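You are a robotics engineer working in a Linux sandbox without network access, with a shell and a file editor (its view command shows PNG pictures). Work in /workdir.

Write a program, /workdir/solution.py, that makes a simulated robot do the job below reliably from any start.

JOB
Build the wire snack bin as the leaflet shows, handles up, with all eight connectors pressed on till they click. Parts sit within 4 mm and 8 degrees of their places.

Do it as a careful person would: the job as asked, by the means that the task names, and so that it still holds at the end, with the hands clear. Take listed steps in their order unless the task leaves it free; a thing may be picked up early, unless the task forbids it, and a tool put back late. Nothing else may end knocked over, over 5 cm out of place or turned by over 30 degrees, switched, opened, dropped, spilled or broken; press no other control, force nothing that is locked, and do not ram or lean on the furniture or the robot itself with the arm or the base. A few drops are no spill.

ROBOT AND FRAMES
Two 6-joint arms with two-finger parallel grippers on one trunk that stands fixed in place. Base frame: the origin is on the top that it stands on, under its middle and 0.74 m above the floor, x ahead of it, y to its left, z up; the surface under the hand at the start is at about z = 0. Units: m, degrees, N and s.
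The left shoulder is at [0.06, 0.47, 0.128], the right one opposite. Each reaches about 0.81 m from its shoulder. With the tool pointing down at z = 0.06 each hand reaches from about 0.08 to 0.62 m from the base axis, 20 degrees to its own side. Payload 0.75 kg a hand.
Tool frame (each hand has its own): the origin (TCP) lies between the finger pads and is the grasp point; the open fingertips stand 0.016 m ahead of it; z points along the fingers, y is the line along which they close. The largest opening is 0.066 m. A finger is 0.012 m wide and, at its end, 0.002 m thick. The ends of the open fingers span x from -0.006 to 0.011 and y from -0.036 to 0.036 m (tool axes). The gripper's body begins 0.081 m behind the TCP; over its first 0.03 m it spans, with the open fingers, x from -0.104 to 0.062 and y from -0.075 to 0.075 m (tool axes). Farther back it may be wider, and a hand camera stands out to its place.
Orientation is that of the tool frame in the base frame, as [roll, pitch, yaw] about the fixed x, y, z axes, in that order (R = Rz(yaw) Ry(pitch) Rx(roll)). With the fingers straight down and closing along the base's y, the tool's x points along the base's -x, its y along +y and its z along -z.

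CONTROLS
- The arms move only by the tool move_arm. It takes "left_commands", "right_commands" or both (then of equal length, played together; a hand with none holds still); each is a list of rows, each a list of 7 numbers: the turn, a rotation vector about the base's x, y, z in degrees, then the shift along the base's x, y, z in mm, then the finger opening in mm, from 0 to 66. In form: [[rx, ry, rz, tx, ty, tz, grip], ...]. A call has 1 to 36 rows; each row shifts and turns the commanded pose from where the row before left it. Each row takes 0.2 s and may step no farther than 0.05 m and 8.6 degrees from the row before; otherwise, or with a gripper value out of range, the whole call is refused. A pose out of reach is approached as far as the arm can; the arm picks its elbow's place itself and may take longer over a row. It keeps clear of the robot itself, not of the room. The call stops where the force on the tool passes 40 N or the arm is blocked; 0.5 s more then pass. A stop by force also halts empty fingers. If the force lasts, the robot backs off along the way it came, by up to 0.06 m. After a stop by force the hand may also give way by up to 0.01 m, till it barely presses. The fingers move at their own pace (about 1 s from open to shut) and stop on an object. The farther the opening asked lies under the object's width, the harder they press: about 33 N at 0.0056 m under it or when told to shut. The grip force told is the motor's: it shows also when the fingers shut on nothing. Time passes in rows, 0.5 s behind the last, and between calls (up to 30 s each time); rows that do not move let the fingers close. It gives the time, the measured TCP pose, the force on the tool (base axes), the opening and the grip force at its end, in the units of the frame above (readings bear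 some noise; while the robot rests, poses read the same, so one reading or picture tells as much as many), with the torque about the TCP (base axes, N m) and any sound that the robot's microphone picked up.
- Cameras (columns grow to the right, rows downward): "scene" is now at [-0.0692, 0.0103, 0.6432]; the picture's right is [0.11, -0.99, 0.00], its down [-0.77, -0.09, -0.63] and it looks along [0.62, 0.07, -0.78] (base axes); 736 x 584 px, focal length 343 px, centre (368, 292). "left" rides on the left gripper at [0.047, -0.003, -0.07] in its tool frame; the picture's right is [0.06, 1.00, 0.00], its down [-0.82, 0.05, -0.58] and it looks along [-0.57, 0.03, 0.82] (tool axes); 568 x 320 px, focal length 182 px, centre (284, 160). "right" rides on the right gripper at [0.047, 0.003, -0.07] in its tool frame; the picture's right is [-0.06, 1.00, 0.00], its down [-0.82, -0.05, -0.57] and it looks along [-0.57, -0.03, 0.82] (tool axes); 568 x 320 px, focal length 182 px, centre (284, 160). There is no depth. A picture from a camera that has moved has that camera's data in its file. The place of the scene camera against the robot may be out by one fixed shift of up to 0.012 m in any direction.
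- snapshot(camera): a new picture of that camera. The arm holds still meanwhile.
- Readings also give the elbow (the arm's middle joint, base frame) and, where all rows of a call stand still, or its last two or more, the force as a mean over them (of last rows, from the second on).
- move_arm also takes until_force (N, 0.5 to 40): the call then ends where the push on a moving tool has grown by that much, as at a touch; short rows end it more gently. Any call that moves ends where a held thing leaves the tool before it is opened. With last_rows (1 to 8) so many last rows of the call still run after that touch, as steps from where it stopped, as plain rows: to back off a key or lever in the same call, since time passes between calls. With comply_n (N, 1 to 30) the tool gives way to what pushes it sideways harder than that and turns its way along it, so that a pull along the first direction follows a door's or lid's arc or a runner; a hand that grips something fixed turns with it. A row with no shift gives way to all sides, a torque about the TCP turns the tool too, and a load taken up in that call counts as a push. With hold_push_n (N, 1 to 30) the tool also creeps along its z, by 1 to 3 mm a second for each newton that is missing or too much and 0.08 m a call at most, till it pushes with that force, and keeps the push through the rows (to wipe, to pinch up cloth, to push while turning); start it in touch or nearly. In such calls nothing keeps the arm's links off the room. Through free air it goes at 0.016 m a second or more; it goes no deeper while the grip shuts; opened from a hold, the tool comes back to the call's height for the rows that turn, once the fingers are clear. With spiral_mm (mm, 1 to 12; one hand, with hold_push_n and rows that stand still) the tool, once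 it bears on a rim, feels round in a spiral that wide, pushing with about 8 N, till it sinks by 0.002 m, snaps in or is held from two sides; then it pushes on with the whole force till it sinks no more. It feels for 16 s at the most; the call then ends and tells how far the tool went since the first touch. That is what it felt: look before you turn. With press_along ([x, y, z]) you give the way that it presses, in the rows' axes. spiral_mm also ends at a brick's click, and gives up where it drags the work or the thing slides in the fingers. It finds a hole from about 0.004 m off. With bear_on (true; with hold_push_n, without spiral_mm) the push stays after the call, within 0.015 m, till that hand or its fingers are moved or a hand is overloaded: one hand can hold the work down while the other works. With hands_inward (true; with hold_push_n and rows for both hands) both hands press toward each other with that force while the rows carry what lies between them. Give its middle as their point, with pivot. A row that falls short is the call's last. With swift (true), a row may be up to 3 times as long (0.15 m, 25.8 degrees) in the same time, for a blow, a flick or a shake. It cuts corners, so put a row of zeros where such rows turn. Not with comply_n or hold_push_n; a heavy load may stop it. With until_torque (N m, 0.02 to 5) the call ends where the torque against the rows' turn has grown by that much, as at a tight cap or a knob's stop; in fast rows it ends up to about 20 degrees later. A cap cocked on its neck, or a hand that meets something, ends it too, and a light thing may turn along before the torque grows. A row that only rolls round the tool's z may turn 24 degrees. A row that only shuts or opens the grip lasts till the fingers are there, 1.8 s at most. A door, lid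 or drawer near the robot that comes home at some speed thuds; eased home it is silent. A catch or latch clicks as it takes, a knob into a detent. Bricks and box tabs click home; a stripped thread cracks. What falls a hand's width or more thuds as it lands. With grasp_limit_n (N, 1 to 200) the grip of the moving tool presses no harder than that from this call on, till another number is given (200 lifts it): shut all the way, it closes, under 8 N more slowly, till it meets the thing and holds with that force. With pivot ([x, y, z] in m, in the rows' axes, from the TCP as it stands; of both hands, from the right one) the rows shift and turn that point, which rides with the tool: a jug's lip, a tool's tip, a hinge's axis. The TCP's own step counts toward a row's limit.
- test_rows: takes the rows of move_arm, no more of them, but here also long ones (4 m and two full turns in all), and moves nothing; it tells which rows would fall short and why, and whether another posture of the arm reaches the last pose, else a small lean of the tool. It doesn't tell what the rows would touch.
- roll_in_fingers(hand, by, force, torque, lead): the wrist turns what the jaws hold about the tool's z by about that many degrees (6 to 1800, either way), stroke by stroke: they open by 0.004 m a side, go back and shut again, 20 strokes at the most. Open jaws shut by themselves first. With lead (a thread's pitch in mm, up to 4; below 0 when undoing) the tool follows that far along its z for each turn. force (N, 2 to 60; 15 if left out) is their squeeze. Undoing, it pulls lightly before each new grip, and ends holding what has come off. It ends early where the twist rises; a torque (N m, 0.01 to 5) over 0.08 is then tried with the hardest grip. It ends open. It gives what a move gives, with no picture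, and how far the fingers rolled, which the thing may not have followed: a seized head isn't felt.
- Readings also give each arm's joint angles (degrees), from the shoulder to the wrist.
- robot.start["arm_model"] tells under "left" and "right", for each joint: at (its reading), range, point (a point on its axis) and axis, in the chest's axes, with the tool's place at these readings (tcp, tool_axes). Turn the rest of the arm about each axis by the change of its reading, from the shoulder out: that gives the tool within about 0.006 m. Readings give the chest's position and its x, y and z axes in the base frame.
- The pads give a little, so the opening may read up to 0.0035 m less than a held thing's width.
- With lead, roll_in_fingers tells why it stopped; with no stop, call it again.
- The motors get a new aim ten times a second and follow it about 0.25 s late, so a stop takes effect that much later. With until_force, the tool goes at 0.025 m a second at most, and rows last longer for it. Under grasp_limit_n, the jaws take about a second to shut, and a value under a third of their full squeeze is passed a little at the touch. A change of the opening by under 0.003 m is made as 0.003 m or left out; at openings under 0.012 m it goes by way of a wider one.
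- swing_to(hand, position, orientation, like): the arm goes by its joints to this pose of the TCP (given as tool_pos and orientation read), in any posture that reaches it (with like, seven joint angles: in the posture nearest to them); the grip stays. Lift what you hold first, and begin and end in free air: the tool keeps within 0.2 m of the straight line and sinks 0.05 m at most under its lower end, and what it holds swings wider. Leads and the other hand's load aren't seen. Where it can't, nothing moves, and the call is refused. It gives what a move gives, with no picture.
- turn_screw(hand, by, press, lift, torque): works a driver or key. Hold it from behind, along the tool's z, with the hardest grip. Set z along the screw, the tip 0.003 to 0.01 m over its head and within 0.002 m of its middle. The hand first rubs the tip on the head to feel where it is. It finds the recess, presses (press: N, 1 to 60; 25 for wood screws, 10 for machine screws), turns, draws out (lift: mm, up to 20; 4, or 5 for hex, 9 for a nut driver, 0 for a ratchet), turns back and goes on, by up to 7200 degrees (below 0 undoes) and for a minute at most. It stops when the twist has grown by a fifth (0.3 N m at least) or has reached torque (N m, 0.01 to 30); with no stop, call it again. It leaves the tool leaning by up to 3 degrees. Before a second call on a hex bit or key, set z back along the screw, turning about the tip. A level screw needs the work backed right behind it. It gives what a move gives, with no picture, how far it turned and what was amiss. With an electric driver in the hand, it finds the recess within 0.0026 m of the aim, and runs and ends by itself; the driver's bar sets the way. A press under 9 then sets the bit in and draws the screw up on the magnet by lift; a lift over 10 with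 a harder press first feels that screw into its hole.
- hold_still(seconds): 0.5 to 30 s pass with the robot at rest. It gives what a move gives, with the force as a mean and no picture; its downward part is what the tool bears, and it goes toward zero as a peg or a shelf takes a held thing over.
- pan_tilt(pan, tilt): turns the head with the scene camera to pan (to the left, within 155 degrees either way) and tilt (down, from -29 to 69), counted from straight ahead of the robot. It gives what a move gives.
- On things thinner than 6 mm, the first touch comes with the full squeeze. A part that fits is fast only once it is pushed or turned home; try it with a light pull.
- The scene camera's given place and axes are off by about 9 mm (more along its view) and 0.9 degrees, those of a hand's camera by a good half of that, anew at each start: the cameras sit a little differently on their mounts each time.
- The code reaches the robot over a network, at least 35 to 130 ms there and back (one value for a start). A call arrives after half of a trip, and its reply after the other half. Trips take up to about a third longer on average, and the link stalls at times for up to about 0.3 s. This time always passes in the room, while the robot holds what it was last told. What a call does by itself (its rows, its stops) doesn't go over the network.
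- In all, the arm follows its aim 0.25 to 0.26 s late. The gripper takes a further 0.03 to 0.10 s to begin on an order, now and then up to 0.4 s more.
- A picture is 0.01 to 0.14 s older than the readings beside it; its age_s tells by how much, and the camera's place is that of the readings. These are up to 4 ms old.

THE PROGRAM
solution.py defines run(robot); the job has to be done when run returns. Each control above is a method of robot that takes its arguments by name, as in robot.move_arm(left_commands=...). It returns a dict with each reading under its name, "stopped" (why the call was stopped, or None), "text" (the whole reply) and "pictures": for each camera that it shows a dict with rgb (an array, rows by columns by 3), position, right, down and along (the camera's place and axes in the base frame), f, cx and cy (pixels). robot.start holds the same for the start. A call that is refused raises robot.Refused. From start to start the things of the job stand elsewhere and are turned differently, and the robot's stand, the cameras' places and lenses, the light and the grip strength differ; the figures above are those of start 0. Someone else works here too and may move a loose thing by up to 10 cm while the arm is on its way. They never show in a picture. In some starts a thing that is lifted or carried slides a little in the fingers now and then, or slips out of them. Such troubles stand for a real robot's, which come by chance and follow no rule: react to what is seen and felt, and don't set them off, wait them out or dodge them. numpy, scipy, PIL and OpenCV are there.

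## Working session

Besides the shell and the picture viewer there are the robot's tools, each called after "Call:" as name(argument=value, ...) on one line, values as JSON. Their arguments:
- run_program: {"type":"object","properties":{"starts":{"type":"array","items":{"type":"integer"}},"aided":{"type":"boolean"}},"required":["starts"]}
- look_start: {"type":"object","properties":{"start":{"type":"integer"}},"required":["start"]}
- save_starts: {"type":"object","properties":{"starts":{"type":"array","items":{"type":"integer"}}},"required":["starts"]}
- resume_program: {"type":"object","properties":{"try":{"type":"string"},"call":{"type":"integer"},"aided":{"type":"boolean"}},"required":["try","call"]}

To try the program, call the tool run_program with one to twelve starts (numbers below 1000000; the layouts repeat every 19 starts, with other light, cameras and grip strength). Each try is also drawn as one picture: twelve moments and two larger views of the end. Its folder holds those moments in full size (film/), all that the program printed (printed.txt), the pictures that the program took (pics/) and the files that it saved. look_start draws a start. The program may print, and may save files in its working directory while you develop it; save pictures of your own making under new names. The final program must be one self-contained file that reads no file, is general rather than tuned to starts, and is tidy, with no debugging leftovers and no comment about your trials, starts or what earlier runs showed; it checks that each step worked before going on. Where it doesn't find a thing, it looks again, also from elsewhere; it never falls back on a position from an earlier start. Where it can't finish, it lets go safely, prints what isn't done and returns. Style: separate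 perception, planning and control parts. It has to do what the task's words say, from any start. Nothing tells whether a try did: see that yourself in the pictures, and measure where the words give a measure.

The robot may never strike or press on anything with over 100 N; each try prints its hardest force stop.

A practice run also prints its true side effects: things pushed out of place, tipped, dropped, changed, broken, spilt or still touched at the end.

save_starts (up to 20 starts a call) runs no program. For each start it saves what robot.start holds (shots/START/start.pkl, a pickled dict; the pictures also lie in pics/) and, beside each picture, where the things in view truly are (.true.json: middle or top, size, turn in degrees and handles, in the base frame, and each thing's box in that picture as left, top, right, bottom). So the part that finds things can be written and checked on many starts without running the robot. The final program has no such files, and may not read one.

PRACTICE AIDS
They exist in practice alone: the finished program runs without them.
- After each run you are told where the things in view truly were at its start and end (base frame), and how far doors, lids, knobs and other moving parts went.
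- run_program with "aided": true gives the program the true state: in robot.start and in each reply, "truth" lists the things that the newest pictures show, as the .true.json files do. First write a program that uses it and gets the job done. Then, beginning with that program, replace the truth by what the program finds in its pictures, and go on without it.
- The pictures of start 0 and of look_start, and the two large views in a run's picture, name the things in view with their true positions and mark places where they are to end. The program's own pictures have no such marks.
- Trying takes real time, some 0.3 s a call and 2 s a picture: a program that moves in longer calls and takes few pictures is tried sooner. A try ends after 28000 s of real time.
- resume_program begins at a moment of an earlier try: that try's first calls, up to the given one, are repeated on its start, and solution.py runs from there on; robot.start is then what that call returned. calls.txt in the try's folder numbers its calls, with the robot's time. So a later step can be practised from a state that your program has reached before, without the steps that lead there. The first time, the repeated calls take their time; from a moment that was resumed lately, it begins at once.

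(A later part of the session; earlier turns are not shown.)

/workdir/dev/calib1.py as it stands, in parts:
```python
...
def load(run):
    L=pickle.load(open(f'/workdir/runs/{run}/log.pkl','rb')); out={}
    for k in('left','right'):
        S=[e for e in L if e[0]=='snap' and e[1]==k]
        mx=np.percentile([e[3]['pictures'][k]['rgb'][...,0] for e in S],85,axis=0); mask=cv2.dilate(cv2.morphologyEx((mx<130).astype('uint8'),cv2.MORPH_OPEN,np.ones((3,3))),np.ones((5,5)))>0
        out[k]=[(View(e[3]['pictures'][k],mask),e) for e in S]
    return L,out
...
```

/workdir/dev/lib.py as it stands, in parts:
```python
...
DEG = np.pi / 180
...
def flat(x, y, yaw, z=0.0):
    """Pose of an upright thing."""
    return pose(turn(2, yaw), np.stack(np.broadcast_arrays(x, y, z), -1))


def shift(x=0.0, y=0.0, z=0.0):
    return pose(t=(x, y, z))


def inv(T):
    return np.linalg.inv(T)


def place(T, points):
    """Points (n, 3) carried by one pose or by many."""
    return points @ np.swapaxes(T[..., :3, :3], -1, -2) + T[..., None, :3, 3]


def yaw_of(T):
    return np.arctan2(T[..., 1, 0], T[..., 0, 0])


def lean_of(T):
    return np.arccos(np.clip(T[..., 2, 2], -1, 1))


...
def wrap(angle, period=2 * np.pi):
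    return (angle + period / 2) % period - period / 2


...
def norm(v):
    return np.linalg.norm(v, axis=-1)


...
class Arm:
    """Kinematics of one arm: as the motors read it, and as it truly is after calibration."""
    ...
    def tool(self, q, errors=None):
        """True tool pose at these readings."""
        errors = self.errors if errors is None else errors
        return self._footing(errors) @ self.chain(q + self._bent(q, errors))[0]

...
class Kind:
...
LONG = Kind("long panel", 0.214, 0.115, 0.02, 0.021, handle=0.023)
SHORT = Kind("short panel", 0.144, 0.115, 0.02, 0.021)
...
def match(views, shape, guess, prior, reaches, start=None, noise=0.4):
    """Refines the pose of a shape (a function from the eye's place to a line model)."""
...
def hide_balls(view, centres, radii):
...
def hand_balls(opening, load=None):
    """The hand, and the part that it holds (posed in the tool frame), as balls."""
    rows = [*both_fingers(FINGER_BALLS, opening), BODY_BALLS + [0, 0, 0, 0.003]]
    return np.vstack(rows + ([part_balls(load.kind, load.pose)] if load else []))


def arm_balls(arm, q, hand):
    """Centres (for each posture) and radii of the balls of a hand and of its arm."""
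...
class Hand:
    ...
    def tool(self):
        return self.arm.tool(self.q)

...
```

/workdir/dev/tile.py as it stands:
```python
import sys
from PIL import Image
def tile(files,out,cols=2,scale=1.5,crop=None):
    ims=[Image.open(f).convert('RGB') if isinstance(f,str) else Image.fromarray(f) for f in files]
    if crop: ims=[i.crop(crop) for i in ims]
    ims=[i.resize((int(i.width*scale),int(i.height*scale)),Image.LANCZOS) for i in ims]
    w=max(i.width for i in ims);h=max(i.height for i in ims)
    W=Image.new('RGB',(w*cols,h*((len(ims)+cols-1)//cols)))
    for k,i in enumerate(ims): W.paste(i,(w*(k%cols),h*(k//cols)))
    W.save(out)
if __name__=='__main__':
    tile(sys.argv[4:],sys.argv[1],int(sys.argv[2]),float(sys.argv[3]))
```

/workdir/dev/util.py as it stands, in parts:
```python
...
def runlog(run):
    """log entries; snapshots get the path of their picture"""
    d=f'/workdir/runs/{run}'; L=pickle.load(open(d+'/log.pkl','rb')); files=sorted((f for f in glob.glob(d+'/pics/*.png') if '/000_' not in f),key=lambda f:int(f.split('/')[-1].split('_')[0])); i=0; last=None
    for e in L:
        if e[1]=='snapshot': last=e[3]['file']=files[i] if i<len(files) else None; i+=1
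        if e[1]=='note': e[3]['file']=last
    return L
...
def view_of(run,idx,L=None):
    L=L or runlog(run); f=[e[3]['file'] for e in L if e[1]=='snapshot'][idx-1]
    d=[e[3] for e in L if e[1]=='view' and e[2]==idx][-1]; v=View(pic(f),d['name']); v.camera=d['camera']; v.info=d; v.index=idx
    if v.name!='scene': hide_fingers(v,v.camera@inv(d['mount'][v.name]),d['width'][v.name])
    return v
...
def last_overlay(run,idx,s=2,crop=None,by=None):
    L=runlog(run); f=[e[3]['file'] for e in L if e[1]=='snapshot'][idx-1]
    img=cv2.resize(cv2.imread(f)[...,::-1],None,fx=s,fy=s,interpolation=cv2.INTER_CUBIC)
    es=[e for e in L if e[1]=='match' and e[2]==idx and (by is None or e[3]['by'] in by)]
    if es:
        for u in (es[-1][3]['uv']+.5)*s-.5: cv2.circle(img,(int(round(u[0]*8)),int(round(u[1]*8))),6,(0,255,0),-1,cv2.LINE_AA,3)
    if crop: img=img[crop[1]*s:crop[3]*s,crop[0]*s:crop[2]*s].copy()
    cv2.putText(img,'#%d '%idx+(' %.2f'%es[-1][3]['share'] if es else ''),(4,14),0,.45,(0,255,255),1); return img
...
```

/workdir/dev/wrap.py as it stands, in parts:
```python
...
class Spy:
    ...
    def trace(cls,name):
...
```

```bash
cd /workdir && sed -n 198,298p runs/011_start15/trace.txt | cut -c1-120
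```

```text
199 next_seat wall 455 cpu 23
checkpoint  199
200 fit_panel long panel 0 wall 458 cpu 23
200 fetch_panel long panel wall 458 cpu 23
   204 sight_panel True [0.01 0.01 0.05 0.36 0.58 0.04]
204 take right wall 467 cpu 23
209 lift right wall 472 cpu 23
210 hand_over right wall 475 cpu 23
   213 sight_held_panel True [ 0.06  0.28  0.47  2.88 -1.32 -0.28]
214 take left wall 499 cpu 24
219 let_go right wall 510 cpu 24
   224 sight_held_panel True [ 0.01  0.23 -0.27 -1.26 -1.11 -0.66]
224 bring_in 0 wall 523 cpu 25
224 line_up 0 wall 523 cpu 25
   228 sight_floor right#39 True [ 0.06 -0.02 -0.16] cost 41 n 6
   228 sight_floor left#40 True [-0.06 -0.34 -0.14] cost 44 n 6
   228 sight_held_panel True [ 0.91  0.27 -1.18 -0.14 -0.94 -2.73]
228 sink left wall 537 cpu 25
      229 [ 0.14  0.14  0.13 -1.82  1.89 29.32] F [ 0.7 -0.1  3. ] w 3.1
      230 [ 0.1   0.08  0.11 -1.13  1.65 28.58] F [-0.8  0.8  3.5] w 3.1
      231 [ 0.17 -0.1  -0.04  0.82  1.18 26.46] F [0.7 0.  4.4] w 3.1
      232 [ 0.25 -0.13 -0.08  1.44  1.15 25.57] F [-0.3  0.7  4. ] w 3.1
      233 [ 0.28 -0.18 -0.04  1.62  0.67 24.91] F [0.9 0.8 3.9] w 3.1
      234 [ 0.29 -0.11  0.17  0.57 -0.34 23.43] F [ 1.  -0.1  0.6] w 3.1
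      235 [ 0.13 -0.38 -0.07  0.88 -1.34 20.71] F [ 1.8 -0.5  6.8] w 3.1
      236 [ 0.11 -0.59 -0.09  1.8  -0.63 18.91] F [ 4.8 -1.3  6.5] w 3.1
      237 [ 0.12 -0.69  0.1   1.9   0.04 17.52] F [ 4.9 -1.5  6. ] w 3.1
      238 [ 0.1  -0.7   0.16  1.97 -0.01 17.22] F [ 4.3 -0.7 11.3] w 3.1
      239 [-0.19 -1.    0.02  2.23 -0.72 16.94] F [ 2.4 -0.2 16.4] w 3.1
239 lift left wall 561 cpu 25
      240 [ 0.51  0.66  0.41 -6.57  0.89 27.62] F [ 0.6 -1.1 -0.2] w 3.1
240 line_up 0 wall 565 cpu 25
   244 sight_floor right#41 True [-0.34  0.83  0.26] cost 45 n 7
   244 sight_floor left#42 False [0. 0. 0.] cost 45 n 7
   244 sight_held_panel True [ 0.78  6.09  0.41  9.93 -0.05  2.3 ]
   248 sight_floor right#43 True [ 0.03 -0.01 -0.16] cost 46 n 7
   248 sight_floor left#44 False [0. 0. 0.] cost 46 n 7
   248 sight_held_panel True [-2.34 -0.2   0.97  1.68  5.27  2.19]
248 sink left wall 583 cpu 27
      249 [ 0.43 -0.3  -0.01  0.95  0.91 32.17] F [ 2.3 -2.5 -0.1] w 3.1
      250 [-0.25  0.03  0.01 -0.64 -0.26 29.24] F [ 3.1 -2.7 -1.1] w 3.1
      251 [-0.56 -0.25 -0.16  0.3  -0.88 26.9 ] F [ 2.  -2.6  0.2] w 3.1
      252 [-0.56 -0.22 -0.15  0.05 -0.41 26.24] F [ 2.5 -2.6 -0.5] w 3.1
      253 [-0.53 -0.1  -0.22 -1.14  0.52 23.12] F [ 3.4 -2.3  0.3] w 3.1
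      254 [-1.   -0.53 -0.28  0.81  0.44 20.96] F [ 2.2 -2.   1.2] w 3.1
      255 [-1.1  -0.64 -0.32  1.01  0.16 21.  ] F [ 2.9 -2.3  1.4] w 3.1
      256 [-1.15 -0.57 -0.09  0.38  1.03 20.71] F [ 1.5 -1.4 -0.1] w 3.1
      257 [-1.18 -0.55  0.03  0.19  1.29 20.49] F [ 2.9 -1.5  0.1] w 3.1
      258 [-1.39 -0.94 -0.06  1.44  0.5  19.98] F [ 3.5 -1.7  4.5] w 3.1
      259 [-1.64 -1.3  -0.29  1.29  0.34 19.87] F [ 4.6 -1.4  5.7] w 3.1
      260 [-1.85 -1.46 -0.3   1.34 -0.09 19.62] F [ 4.2 -0.6  6.6] w 3.1
      261 [-0.09  0.63  0.06 -2.7   2.28  8.97] F [-4.   2.9  7.8] w 3.1
261 press left wall 609 cpu 27
      262 [-0.06  0.51 -0.18 -2.33  0.91  8.88] F [-2.6  1.9 13.1] w 3.1
      263 [-0.    0.41 -0.1  -2.21  0.73  8.87] F [-2.6  2.5 16.8] w 3.1
      264 [-0.01  0.4  -0.1  -2.19  0.72  8.93] F [-3.6  3.1  7.3] w 3.1
264 let_go left wall 616 cpu 27
   268 sight_wall True [  0.94   5.9    0.19 -10.9   -0.68  10.81]
268 take left wall 621 cpu 27
273 lift left wall 626 cpu 27
274 bring_in 0 wall 629 cpu 27
274 line_up 0 wall 629 cpu 27
   278 sight_floor right#47 True [-0.14  0.16 -0.57] cost 47 n 8
   278 sight_floor left#48 False [0. 0. 0.] cost 47 n 8
   278 sight_held_panel True [ 0.18 -0.17 -0.44  1.36 -1.05  5.92]
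278 sink left wall 636 cpu 28
      279 [ 0.16  0.34 -0.3  -1.12 -0.73 29.54] F [ 1.4 -0.8  1.4] w 3.1
      280 [ 0.29  0.5  -0.3  -1.38 -0.5  28.1 ] F [ 0.1 -0.1  1. ] w 3.1
      281 [ 0.03  0.11  0.02 -0.29 -0.65 24.63] F [-0.1 -0.4  0.8] w 3.1
      282 [-0.02  0.04 -0.07 -0.    0.22 21.38] F [-0.3 -0.5  0.9] w 3.1
      283 [-0.04  0.03 -0.08  0.26  0.18 18.1 ] F [ 1.  -0.5  1.4] w 3.1
      284 [-0.02  0.03 -0.1   0.14  0.23 13.5 ] F [ 0.7 -0.2  0.2] w 3.1
      285 [-0.13  0.04  0.09 -0.52  0.64 10.41] F [ 0.7 -0.8  1.4] w 3.1
      286 [-0.07  0.02 -0.03  0.14  0.45  5.87] F [ 0.  -1.1  0.1] w 3.1
      287 [-0.07  0.04  0.06  0.05  0.53  1.5 ] F [-0.7 -0.4  1.8] w 3.1
      288 [-0.17 -0.14  0.09  0.8   0.06 -0.11] F [-0.8  0.6  5.8] w 3.1
288 let_go left wall 652 cpu 28
   292 sight_wall True [ 1.95  0.13 -0.08  0.81  1.01  0.06]
292 take left wall 657 cpu 28
297 lift left wall 663 cpu 28
298 bring_in 0 wall 666 cpu 28
298 line_up 0 wall 666 cpu 28
   302 sight_floor right#51 True [-0.01 -0.04  0.3 ] cost 46 n 9
   302 sight_floor left#52 False [0. 0. 0.] cost 46 n 9
   302 sight_held_panel True [ 0.24  0.28 -0.67  0.76 -0.85 -0.22]
302 sink left wall 671 cpu 29
      303 [ 0.02  0.38  0.31 -2.28  0.79 28.59] F [ 1.2 -0.6  0.7] w 3.1
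      304 [ 0.43  0.19 -0.16 -0.59  1.83 26.62] F [ 0.1  0.2 -0.2] w 3.1
      305 [ 0.36  0.04 -0.2   0.45  0.99 25.96] F [-0.7  0.1  1.3] w 3.1
      306 [-0.12 -0.14 -0.08  0.3  -0.38 21.93] F [0.5 0.8 0. ] w 3.1
      307 [-0.34 -0.2  -0.27  0.15 -1.41 19.69] F [ 0.4 -0.2  0.8] w 3.1
      308 [-0.16 -0.22  0.17  0.75 -0.18 18.09] F [0.6 0.3 0.8] w 3.1
      309 [-0.11 -0.1   0.22 -0.28  0.34 13.94] F [ 0.1 -0.2  0.3] w 3.1
      310 [ 0.13  0.39  0.37 -1.32  0.79 10.15] F [ 0.2 -0.1  1.2] w 3.1
      311 [-0.12  0.09 -0.06  0.37 -0.63  6.33] F [-0.4  1.2  1.9] w 3.1
      312 [-0.17  0.02 -0.1  -0.09 -0.41  2.53] F [-0.4 -0.5  1.2] w 3.1
      313 [-0.23 -0.09 -0.07  0.13 -0.36  0.11] F [0.4 0.2 3.6] w 3.1
      314 [-0.48 -0.52 -0.24  1.75 -1.34 -0.22] F [-4.7  0.6 14.2] w 3.1
314 let_go left wall 698 cpu 29
   318 sight_wall True [ 0.13  0.28 -0.07  0.44 -0.44  0.45]
   BIN [-0.4  3.4 -1. ] f[-110 -76 24 y-2 t0] f[-110 74 24 y1 t0] f[110 -75 24 y1 t0] f[110 75 24 y0 t1] l[-0 74 89 y0 t
```

```bash
cd /workdir && cat > /tmp/v1.py <<'E'
import sys; sys.path.insert(0,'/workdir/dev')
from util import *
ims=[last_overlay('011_start10',46,2,crop=(130,60,600,380),by=['match_panel']),last_overlay('011_start10',47,2,by=['match_panel']),last_overlay('011_start10',48,2,by=['match_panel']),last_overlay('011_start10',49,2,by=['match_panel'])]
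tile(ims,'/tmp/a.png',2,1)
L=runlog('011_start10'); e=[e for e in L if e[1]=='snapshot'][47]; print(json.dumps([t for t in e[3]['truth'] if 'long' in t['name'] or 'floor' in t['name']])[:1500])
E
python /tmp/v1.py
```

```text
[{"name": "wire floor panel", "centre": [0.503, 0.085, 0.008], "size": [0.256, 0.186, 0.016], "yaw": -2.0, "tilt": 0, "foot_top_z": [0.0, 0.016]}, {"name": "long wire panel", "centre": [0.503, 0.008, 0.148], "size": [0.214, 0.004, 0.138], "yaw": -3.0, "tilt": 6, "foot_top_z": [0.07, 0.227]}, {"name": "long wire panel", "centre": [0.505, 0.162, 0.09], "size": [0.214, 0.004, 0.138], "yaw": -2.0, "tilt": 1, "foot_top_z": [0.02, 0.159]}]
```

View /tmp/a.png

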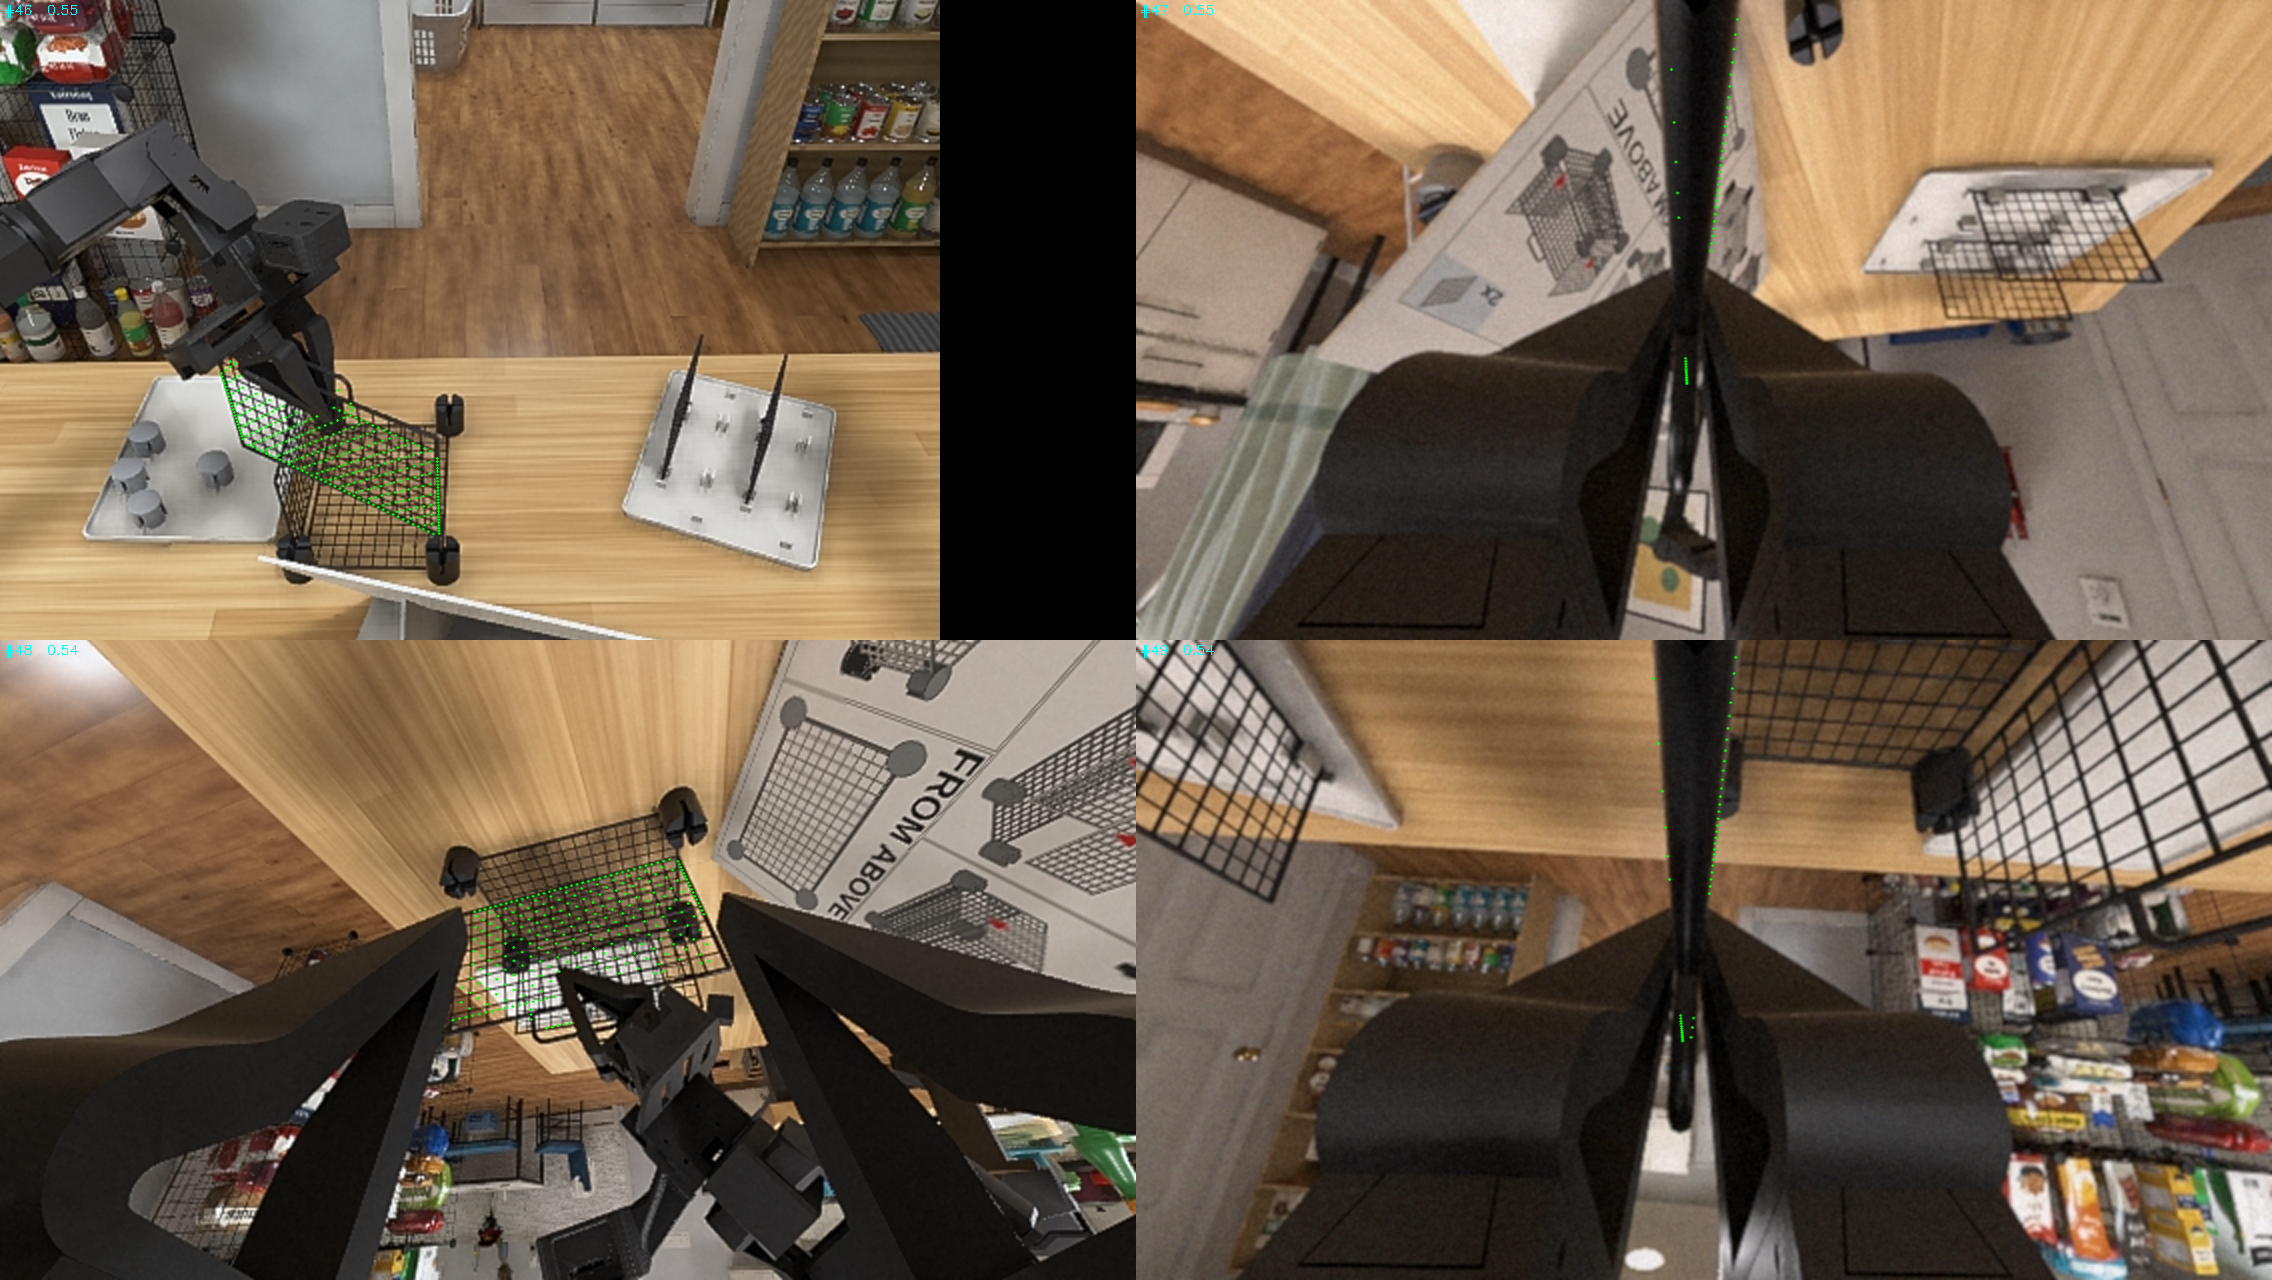

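```bash
cd /workdir && cat > /tmp/v2.py <<'E'
import sys; sys.path.insert(0,'/workdir/dev')
from util import *
run,a,b=sys.argv[1],int(sys.argv[2]),int(sys.argv[3])
for e in runlog(run):
    if a<=e[0]<=b and e[1] in('move_arm','snapshot'):
        r=e[3]; t=[t for t in r.get('truth',[]) if 'wire panel' in t['name'] and t['centre'][2]>.1]
        print(e[0],e[1][:4],list(e[2])[0][:5] if e[1]=='move_arm' else e[2]['camera'],*[f"{np.round(np.array(x['centre'])*1000)} y{x['yaw']} t{x['tilt']} z{x['foot_top_z']}" for x in t],*([np.round(np.array(r[s+'_tool_pos'])*1000),r[s+'_width'],np.round(r[s+'_ft_force'])] for s in('left','right') if s+'_width' in r))
E
python /tmp/v2.py 011_start10 257 276 | sed 's/array//g' | cut -c1-220
```

```text
257 move right [([374., 465., 322.]), 0.0301, ([2., 0., 2.])] [([ 424., -375.,   99.]), 0.0031, ([-2., -2.,  1.])]
258 move right [ 514. -398.  115.] y156.0 t2 z[0.045, 0.184] [([374., 465., 322.]), 0.0301, ([ 2., -1.,  2.])] [([ 423., -374.,  139.]), 0.0031, ([-0.,  0., -4.])]
259 move right [362. 100. 233.] y-120.0 t0 z[0.164, 0.302] [([373., 465., 322.]), 0.0301, ([ 1., -0.,  2.])] [([319.,   9., 271.]), 0.0031, ([-4., -4., -2.])]
260 snap scene [362. 100. 233.] y-120.0 t0 z[0.164, 0.302]
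261 move left_ [362. 101. 234.] y-120.0 t0 z[0.165, 0.303] [([390., 135., 326.]), 0.0301, ([-4.,  3., -3.])] [([320.,  10., 272.]), 0.0031, ([-2., -2., -2.])]
262 move left_ [362. 101. 234.] y-120.0 t0 z[0.165, 0.304] [([366., 116., 299.]), 0.0301, ([ 5., -3.,  2.])] [([320.,  10., 272.]), 0.0031, ([-2., -2., -1.])]
263 move left_ [362. 102. 235.] y-120.0 t0 z[0.165, 0.304] [([362., 100., 279.]), 0.0301, ([ 2., -0.,  2.])] [([320.,  10., 273.]), 0.0031, ([-2., -2., -1.])]
264 move left_ [362. 102. 235.] y-120.0 t0 z[0.165, 0.304] [([362., 100., 277.]), 0.0301, ([-1.,  1.,  0.])] [([320.,  10., 273.]), 0.0031, ([-1., -2., -2.])]
265 move left_ [362. 102. 235.] y-120.0 t0 z[0.165, 0.304] [([362.,  99., 276.]), 0.0301, ([ 1., -1.,  2.])] [([320.,  10., 273.]), 0.0031, ([-1., -2., -2.])]
266 move left_ [364. 101. 234.] y-121.0 t0 z[0.165, 0.304] [([363.,  99., 275.]), 0.0031, ([-2.,  3., -0.])] [([321.,  10., 273.]), 0.0031, ([-1., -3., -1.])]
267 move right [364. 101. 234.] y-121.0 t0 z[0.164, 0.303] [([363.,  99., 274.]), 0.0031, ([ 1., -0.,  1.])] [([320.,  10., 273.]), 0.0301, ([-2., -3., -2.])]
268 move right [364. 101. 233.] y-121.0 t1 z[0.164, 0.302] [([363.,  99., 273.]), 0.0031, ([-0., -0.,  0.])] [([293., -30., 328.]), 0.0301, ([2., 2., 0.])]
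269 move right [364. 101. 232.] y-121.0 t1 z[0.163, 0.301] [([363.,  99., 273.]), 0.0031, ([-0.,  0., -0.])] [([ 372., -469.,  318.]), 0.0301, ([4., 1., 2.])]
270 snap scene [364. 101. 232.] y-121.0 t1 z[0.163, 0.301]
271 snap left [364. 101. 232.] y-121.0 t1 z[0.163, 0.301]
272 move left_ [503.   7. 150.] y-3.0 t6 z[0.071, 0.228] [([498.,   8., 182.]), 0.0031, ([-0., -1.,  1.])] [([ 371., -470.,  318.]), 0.0301, ([2., 0., 2.])]
273 move right [503.   8. 148.] y-3.0 t6 z[0.07, 0.227] [([499.,   9., 181.]), 0.0031, ([ 0., -1.,  0.])] [([ 455., -143.,  274.]), 0.066, ([-6., -4., -3.])]
274 snap right [503.   8. 148.] y-3.0 t6 z[0.07, 0.227]
275 snap left [503.   8. 148.] y-3.0 t6 z[0.07, 0.226]
276 move left_ [500.  11. 128.] y-2.0 t4 z[0.058, 0.198] [([498.,  12., 161.]), 0.0031, ([ 1., -1.,  2.])] [([ 456., -143.,  274.]), 0.066, ([-5., -2., -3.])]
```

```bash
cd /workdir && cat > dev/bench.py <<'E'
import sys,re; sys.path.insert(0,'/workdir/dev')
from util import *
def true_floor(truth,est):
    fl=[t for t in truth if 'floor' in t['name']]
    if not fl: return None
    F=flat(*fl[0]['centre'][:2],fl[0]['yaw']*DEG)
    if abs(wrap(yaw_of(F)-yaw_of(est)))>np.pi/2: F=F@flat(0,0,np.pi)
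    if abs(wrap(yaw_of(F)-yaw_of(est)))<.55*DEG: F=flat(*F[:2,3],yaw_of(est))
    return F
def full_view(run,idx,L,start):
    v=view_of(run,idx,L); d=v.info
    for s in('left','right'):
        if s!=v.name:
            A=Arm(start,s); hb=hand_balls(d['width'][s]); c,r=arm_balls(A,d['q'][s],hb); c=place(d['tool'][s]@inv(A.tool(d['q'][s])),c); hide_balls(v,c,r)
    return v
def cases(run,what):
    """(call, picture indices) of the trace lines that name `what`"""
    L=runlog(run); S=[e for e in L if e[1]=='snapshot']; st=pickle.load(open(f'/workdir/runs/{run}/start.pkl','rb'))
    for l in open(f'/workdir/runs/{run}/trace.txt'):
        m=re.match(r'\s+(\d+) '+what+' (.*)',l)
        if m:
            n=int(m[1]); idx=[i+1 for i,e in enumerate(S) if e[0]<=n]
            yield n,idx,S,L,st,m[2]
E
cat > /tmp/b1.py <<'E'
import sys; sys.path.insert(0,'/workdir/dev')
from bench import *
C=[]
for run in '010_start1','011_start2','011_start4','011_start10','011_start15':
    for n,idx,S,L,st,txt in cases(run,'sight_held_panel'):
        names=[S[i-1][2]['camera'] for i in idx[-2:]]
        if n>470: continue
        use=idx[-2:] if names[1]=='left' and names[0] in('right','scene') else idx[-1:] if names[1]=='scene' else None
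        if use is None: continue
        V=[full_view(run,i,L,st) for i in use]; d=V[-1].info; side='left' if d['load']['left'] else 'right'
        kind=LONG if 'long' in d['load'][side][0] else SHORT; guess=d['tool'][side]@d['load'][side][1]
        tr=S[use[-1]-1][3]['truth']+S[use[0]-1][3]['truth']; F=true_floor(tr,d['floor'])
        c=guess@shift(z=(kind.height+kind.handle)/2)
        ts=[t for t in tr if 'wire panel' in t['name'] and norm(np.array(t['centre'])-c[:3,3])<.04]
        if not ts or F is None: continue
        t=ts[0]; ctr=place(d['floor']@inv(F),np.array([t['centre']]))[0]
        for v in V: v.info=None
        C.append(dict(run=run,n=n,V=V,kind=kind,guess=guess,tool=d['tool'][side],ctr=ctr,t=t,txt=txt))
        print(run,n,[v.name for v in V],kind.name[0],'true-guess',(ctr-c[:3,3])@guess[:3,:3]*1000,'t',t['tilt'],'est tilt %.1f'%(lean_of(guess)/DEG),txt[:5])
import lib; lib.Kind.__reduce__=lambda s:[n for n in('FOOT','TOP','LONG','SHORT') if getattr(lib,n) is s][0]
pickle.dump(C,open('/tmp/held.pkl','wb'))
E
python /tmp/b1.py; ls -la /tmp/held.pkl
```

```text
010_start1 181 ['scene'] l true-guess [ 4.14  0.35 -6.2 ] t 8 est tilt 5.9 True 
010_start1 193 ['scene', 'left'] l true-guess [ 0.48 -0.43  1.78] t 8 est tilt 8.6 True 
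010_start1 197 ['right', 'left'] l true-guess [-1.04 -0.2   2.83] t 1 est tilt 0.4 True 
010_start1 231 ['scene'] l true-guess [ 3.91 -0.55  1.49] t 3 est tilt 2.9 True 
010_start1 243 ['scene', 'left'] l true-guess [-2.64 -1.43  0.62] t 3 est tilt 3.0 True 
010_start1 247 ['right', 'left'] l true-guess [-0.86  1.01  3.09] t 1 est tilt 0.3 False
010_start1 276 ['scene'] s true-guess [-2.65  0.65  3.61] t 5 est tilt 4.6 True 
010_start1 288 ['scene', 'left'] s true-guess [-1.49 -0.21 -0.22] t 5 est tilt 4.8 True 
010_start1 292 ['right', 'left'] s true-guess [ 1.87 -0.36  0.36] t 1 est tilt 0.8 True 
010_start1 327 ['scene'] s true-guess [2.19 1.79 0.88] t 3 est tilt 3.1 True 
010_start1 339 ['scene', 'left'] s true-guess [0.68 0.44 0.31] t 4 est tilt 3.7 True 
010_start1 343 ['right', 'left'] s true-guess [-1.57 -1.43  2.04] t 2 est tilt 1.5 False
011_start2 188 ['scene'] l true-guess [-1.56 -1.78  1.21] t 3 est tilt 2.5 True 
011_start2 199 ['scene', 'left'] l true-guess [-4.17 -2.19 -1.1 ] t 3 est tilt 2.7 True 
011_start2 203 ['right', 'left'] l true-guess [ 0.31 -0.2   0.43] t 0 est tilt 0.3 True 
011_start2 231 ['right', 'left'] l true-guess [-2.76  0.38  2.52] t 1 est tilt 0.2 True 
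011_start2 241 ['right', 'left'] l true-guess [-1.36  2.84  6.7 ] t 1 est tilt 0.2 True 
011_start2 257 ['right', 'left'] l true-guess [-7.97  4.28  4.91] t 2 est tilt 0.4 True 
011_start2 261 ['right', 'left'] l true-guess [-15.89   5.8   12.09] t 6 est tilt 0.3 True 
011_start2 265 ['right', 'left'] l true-guess [-5.37  4.65  7.24] t 3 est tilt 0.4 True 
011_start2 294 ['right', 'left'] l true-guess [-10.14   0.85   8.59] t 1 est tilt 0.6 True 
011_start2 298 ['right', 'left'] l true-guess [ 0.58  1.22 -1.31] t 1 est tilt 0.3 True 
011_start2 327 ['scene'] l true-guess [ 0.63  1.1  -1.17] t 3 est tilt 2.6 True 
011_start2 338 ['scene', 'left'] l true-guess [-0.57  0.67 -4.56] t 3 est tilt 3.0 True 
011_start2 342 ['right', 'left'] l true-guess [ 0.66 -0.66  0.4 ] t 1 est tilt 1.0 True 
011_start2 369 ['scene'] s true-guess [-0.96  2.44 -0.19] t 2 est tilt 2.1 True 
011_start2 380 ['scene', 'left'] s true-guess [-2.18  1.54 -5.4 ] t 3 est tilt 3.2 True 
011_start2 384 ['right', 'left'] s true-guess [-2.7   0.24 -0.17] t 1 est tilt 1.4 True 
011_start2 415 ['scene'] s true-guess [-0.11  2.11 -1.06] t 4 est tilt 3.5 True 
011_start2 426 ['scene', 'left'] s true-guess [-2.    1.95 -5.25] t 4 est tilt 4.1 True 
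011_start2 433 ['scene'] s true-guess [-0.14  1.1   2.11] t 1 est tilt 1.1 True 
011_start4 182 ['scene'] l true-guess [ 9.58 -3.88 -0.15] t 0 est tilt 0.1 True 
011_start4 193 ['scene', 'left'] l true-guess [ 9.41 -2.52 -0.3 ] t 1 est tilt 0.3 True 
011_start4 197 ['right', 'left'] l true-guess [-1.36 -0.58 -3.31] t 2 est tilt 1.6 True 
011_start4 201 ['right', 'left'] l true-guess [-0.42 -0.51  2.17] t 0 est tilt 0.4 True 
011_start4 228 ['scene'] l true-guess [ 2.65  2.43 -1.31] t 2 est tilt 1.6 True 
011_start4 239 ['scene', 'left'] l true-guess [-0.11  1.46  0.74] t 2 est tilt 1.5 True 
011_start4 243 ['right', 'left'] l true-guess [ 0.39 -0.86 -0.08] t 2 est tilt 1.8 True 
011_start4 273 ['scene'] s true-guess [ 1.94  0.21 -1.05] t 2 est tilt 2.2 True 
011_start4 284 ['scene', 'left'] s true-guess [ 1.68  0.71 -0.2 ] t 2 est tilt 2.1 True 
011_start4 288 ['right', 'left'] s true-guess [-2.37  3.35  2.14] t 4 est tilt 0.2 True 
011_start4 292 ['right', 'left'] s true-guess [-5.8   3.42 -6.79] t 6 est tilt 0.1 True 
011_start4 307 ['right', 'left'] s true-guess [-3.19  0.2  -2.86] t 2 est tilt 0.2 True 
011_start4 341 ['right', 'left'] s true-guess [-6.36  2.   -7.47] t 6 est tilt 0.3 True 
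011_start4 345 ['right', 'left'] s true-guess [-3.66  0.23  1.23] t 0 est tilt 0.2 True 
011_start10 216 ['scene'] l true-guess [ 1.39  0.08 -0.37] t 0 est tilt 0.6 True 
011_start10 227 ['scene', 'left'] l true-guess [-1.2  -1.3   0.82] t 1 est tilt 0.5 True 
011_start10 231 ['right', 'left'] l true-guess [-0.82  0.49  2.15] t 3 est tilt 1.9 True 
011_start10 260 ['scene'] l true-guess [-0.97  0.8   0.3 ] t 0 est tilt 0.1 True 
011_start10 271 ['scene', 'left'] l true-guess [0.42 0.78 0.12] t 1 est tilt 0.6 True 
011_start10 275 ['right', 'left'] l true-guess [-2.09  0.33 13.01] t 6 est tilt 2.8 True 
011_start15 213 ['scene'] l true-guess [-1.55  1.27 -0.86] t 5 est tilt 4.7 True 
011_start15 224 ['scene', 'left'] l true-guess [-1.32  0.96  0.41] t 5 est tilt 5.3 True 
011_start15 228 ['right', 'left'] l true-guess [-0.15 -1.5   1.85] t 1 est tilt 1.1 True 
011_start15 244 ['right', 'left'] l true-guess [ 2.2  -0.34 -5.75] t 6 est tilt 0.4 True 
011_start15 248 ['right', 'left'] l true-guess [ 1.9   0.22 -1.38] t 2 est tilt 0.3 True 
011_start15 278 ['right', 'left'] l true-guess [-0.62  1.43 -6.35] t 0 est tilt 0.1 True 
011_start15 302 ['right', 'left'] l true-guess [1.1  0.16 0.23] t 0 est tilt 0.2 True 
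011_start15 331 ['scene'] l true-guess [-2.82  0.9  -0.07] t 3 est tilt 2.5 True 
011_start15 342 ['scene', 'left'] l true-guess [-0.56  1.07  0.32] t 3 est tilt 3.0 True 
011_start15 346 ['right', 'left'] l true-guess [ 1.46  0.15 -2.19] t 1 est tilt 1.3 True 
011_start15 371 ['right', 'left'] l true-guess [-0.44  0.1  -0.37] t 0 est tilt 0.1 True 
011_start15 395 ['right', 'left'] l true-guess [0.61 0.02 0.01] t 1 est tilt 0.2 True 
011_start15 424 ['scene'] s true-guess [-1.55  1.12 -0.39] t 4 est tilt 4.0 True 
011_start15 435 ['scene', 'left'] s true-guess [-0.11  1.36  1.08] t 4 est tilt 4.2 True 
011_start15 440 ['right', 'left'] s true-guess [-0.85 -2.77 -1.6 ] t 2 est tilt 1.8 True 
011_start15 467 ['right', 'left'] s true-guess [ 3.87 -1.36  6.02] t 3 est tilt 0.2 True 
-rw-r--r-- 1 agent agent 500791956 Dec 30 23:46 /tmp/held.pkl
```

```bash
cd /workdir && wc -l src/* dev/* && ls runs | tail -20
```

```text
## 23:10 Dec 30
Rewrote 70_job.py (build/next_seat/bring_in/clear_hands/put_back, run()). Tight layouts: bin is turned by a wall (plan_drag/drag_grip). dev/expd.py = plain run with trace (checkpoint at each next_seat). Old src in src_bak_010.
    13 src/00_head.py
   122 src/10_geometry.py
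   146 src/20_arm.py
    83 src/25_parts.py
   161 src/30_vision.py
    33 src/32_fingers.py
    45 src/33_plan.py
    56 src/34_floor.py
    98 src/36_connectors.py
    54 src/37_panels.py
    69 src/40_calibration.py
   142 src/45_eyes.py
   402 src/50_planning.py
   121 src/60_control.py
   436 src/70_job.py
    32 dev/base.py
    23 dev/bench.py
    13 dev/build.sh
    64 dev/calib1.py
    28 dev/calib2.py
    39 dev/calib3.py
    35 dev/exp1.py
    75 dev/expa.py
    11 dev/expb.py
    10 dev/expc.py
     1 dev/expd.py
    38 dev/kin.py
  2005 dev/lib.py
    26 dev/rig.py
    26 dev/rooms.py
     7 dev/sub.py
    14 dev/t_held.py
    24 dev/t_plan.py
    17 dev/t_rack.py
    35 dev/t_site.py
    23 dev/t_why.py
    12 dev/tile.py
    59 dev/util.py
    72 dev/vis.py
   102 dev/wrap.py
  4772 total
004_start0
005_start0
006_start0
006_start2
006_start8
007_start1
007_start3
007_start8
008_start1
008_start8
009_start1
009_start8
010_start1
010_start7
011_start0
011_start10
011_start15
011_start2
011_start3
011_start4
```

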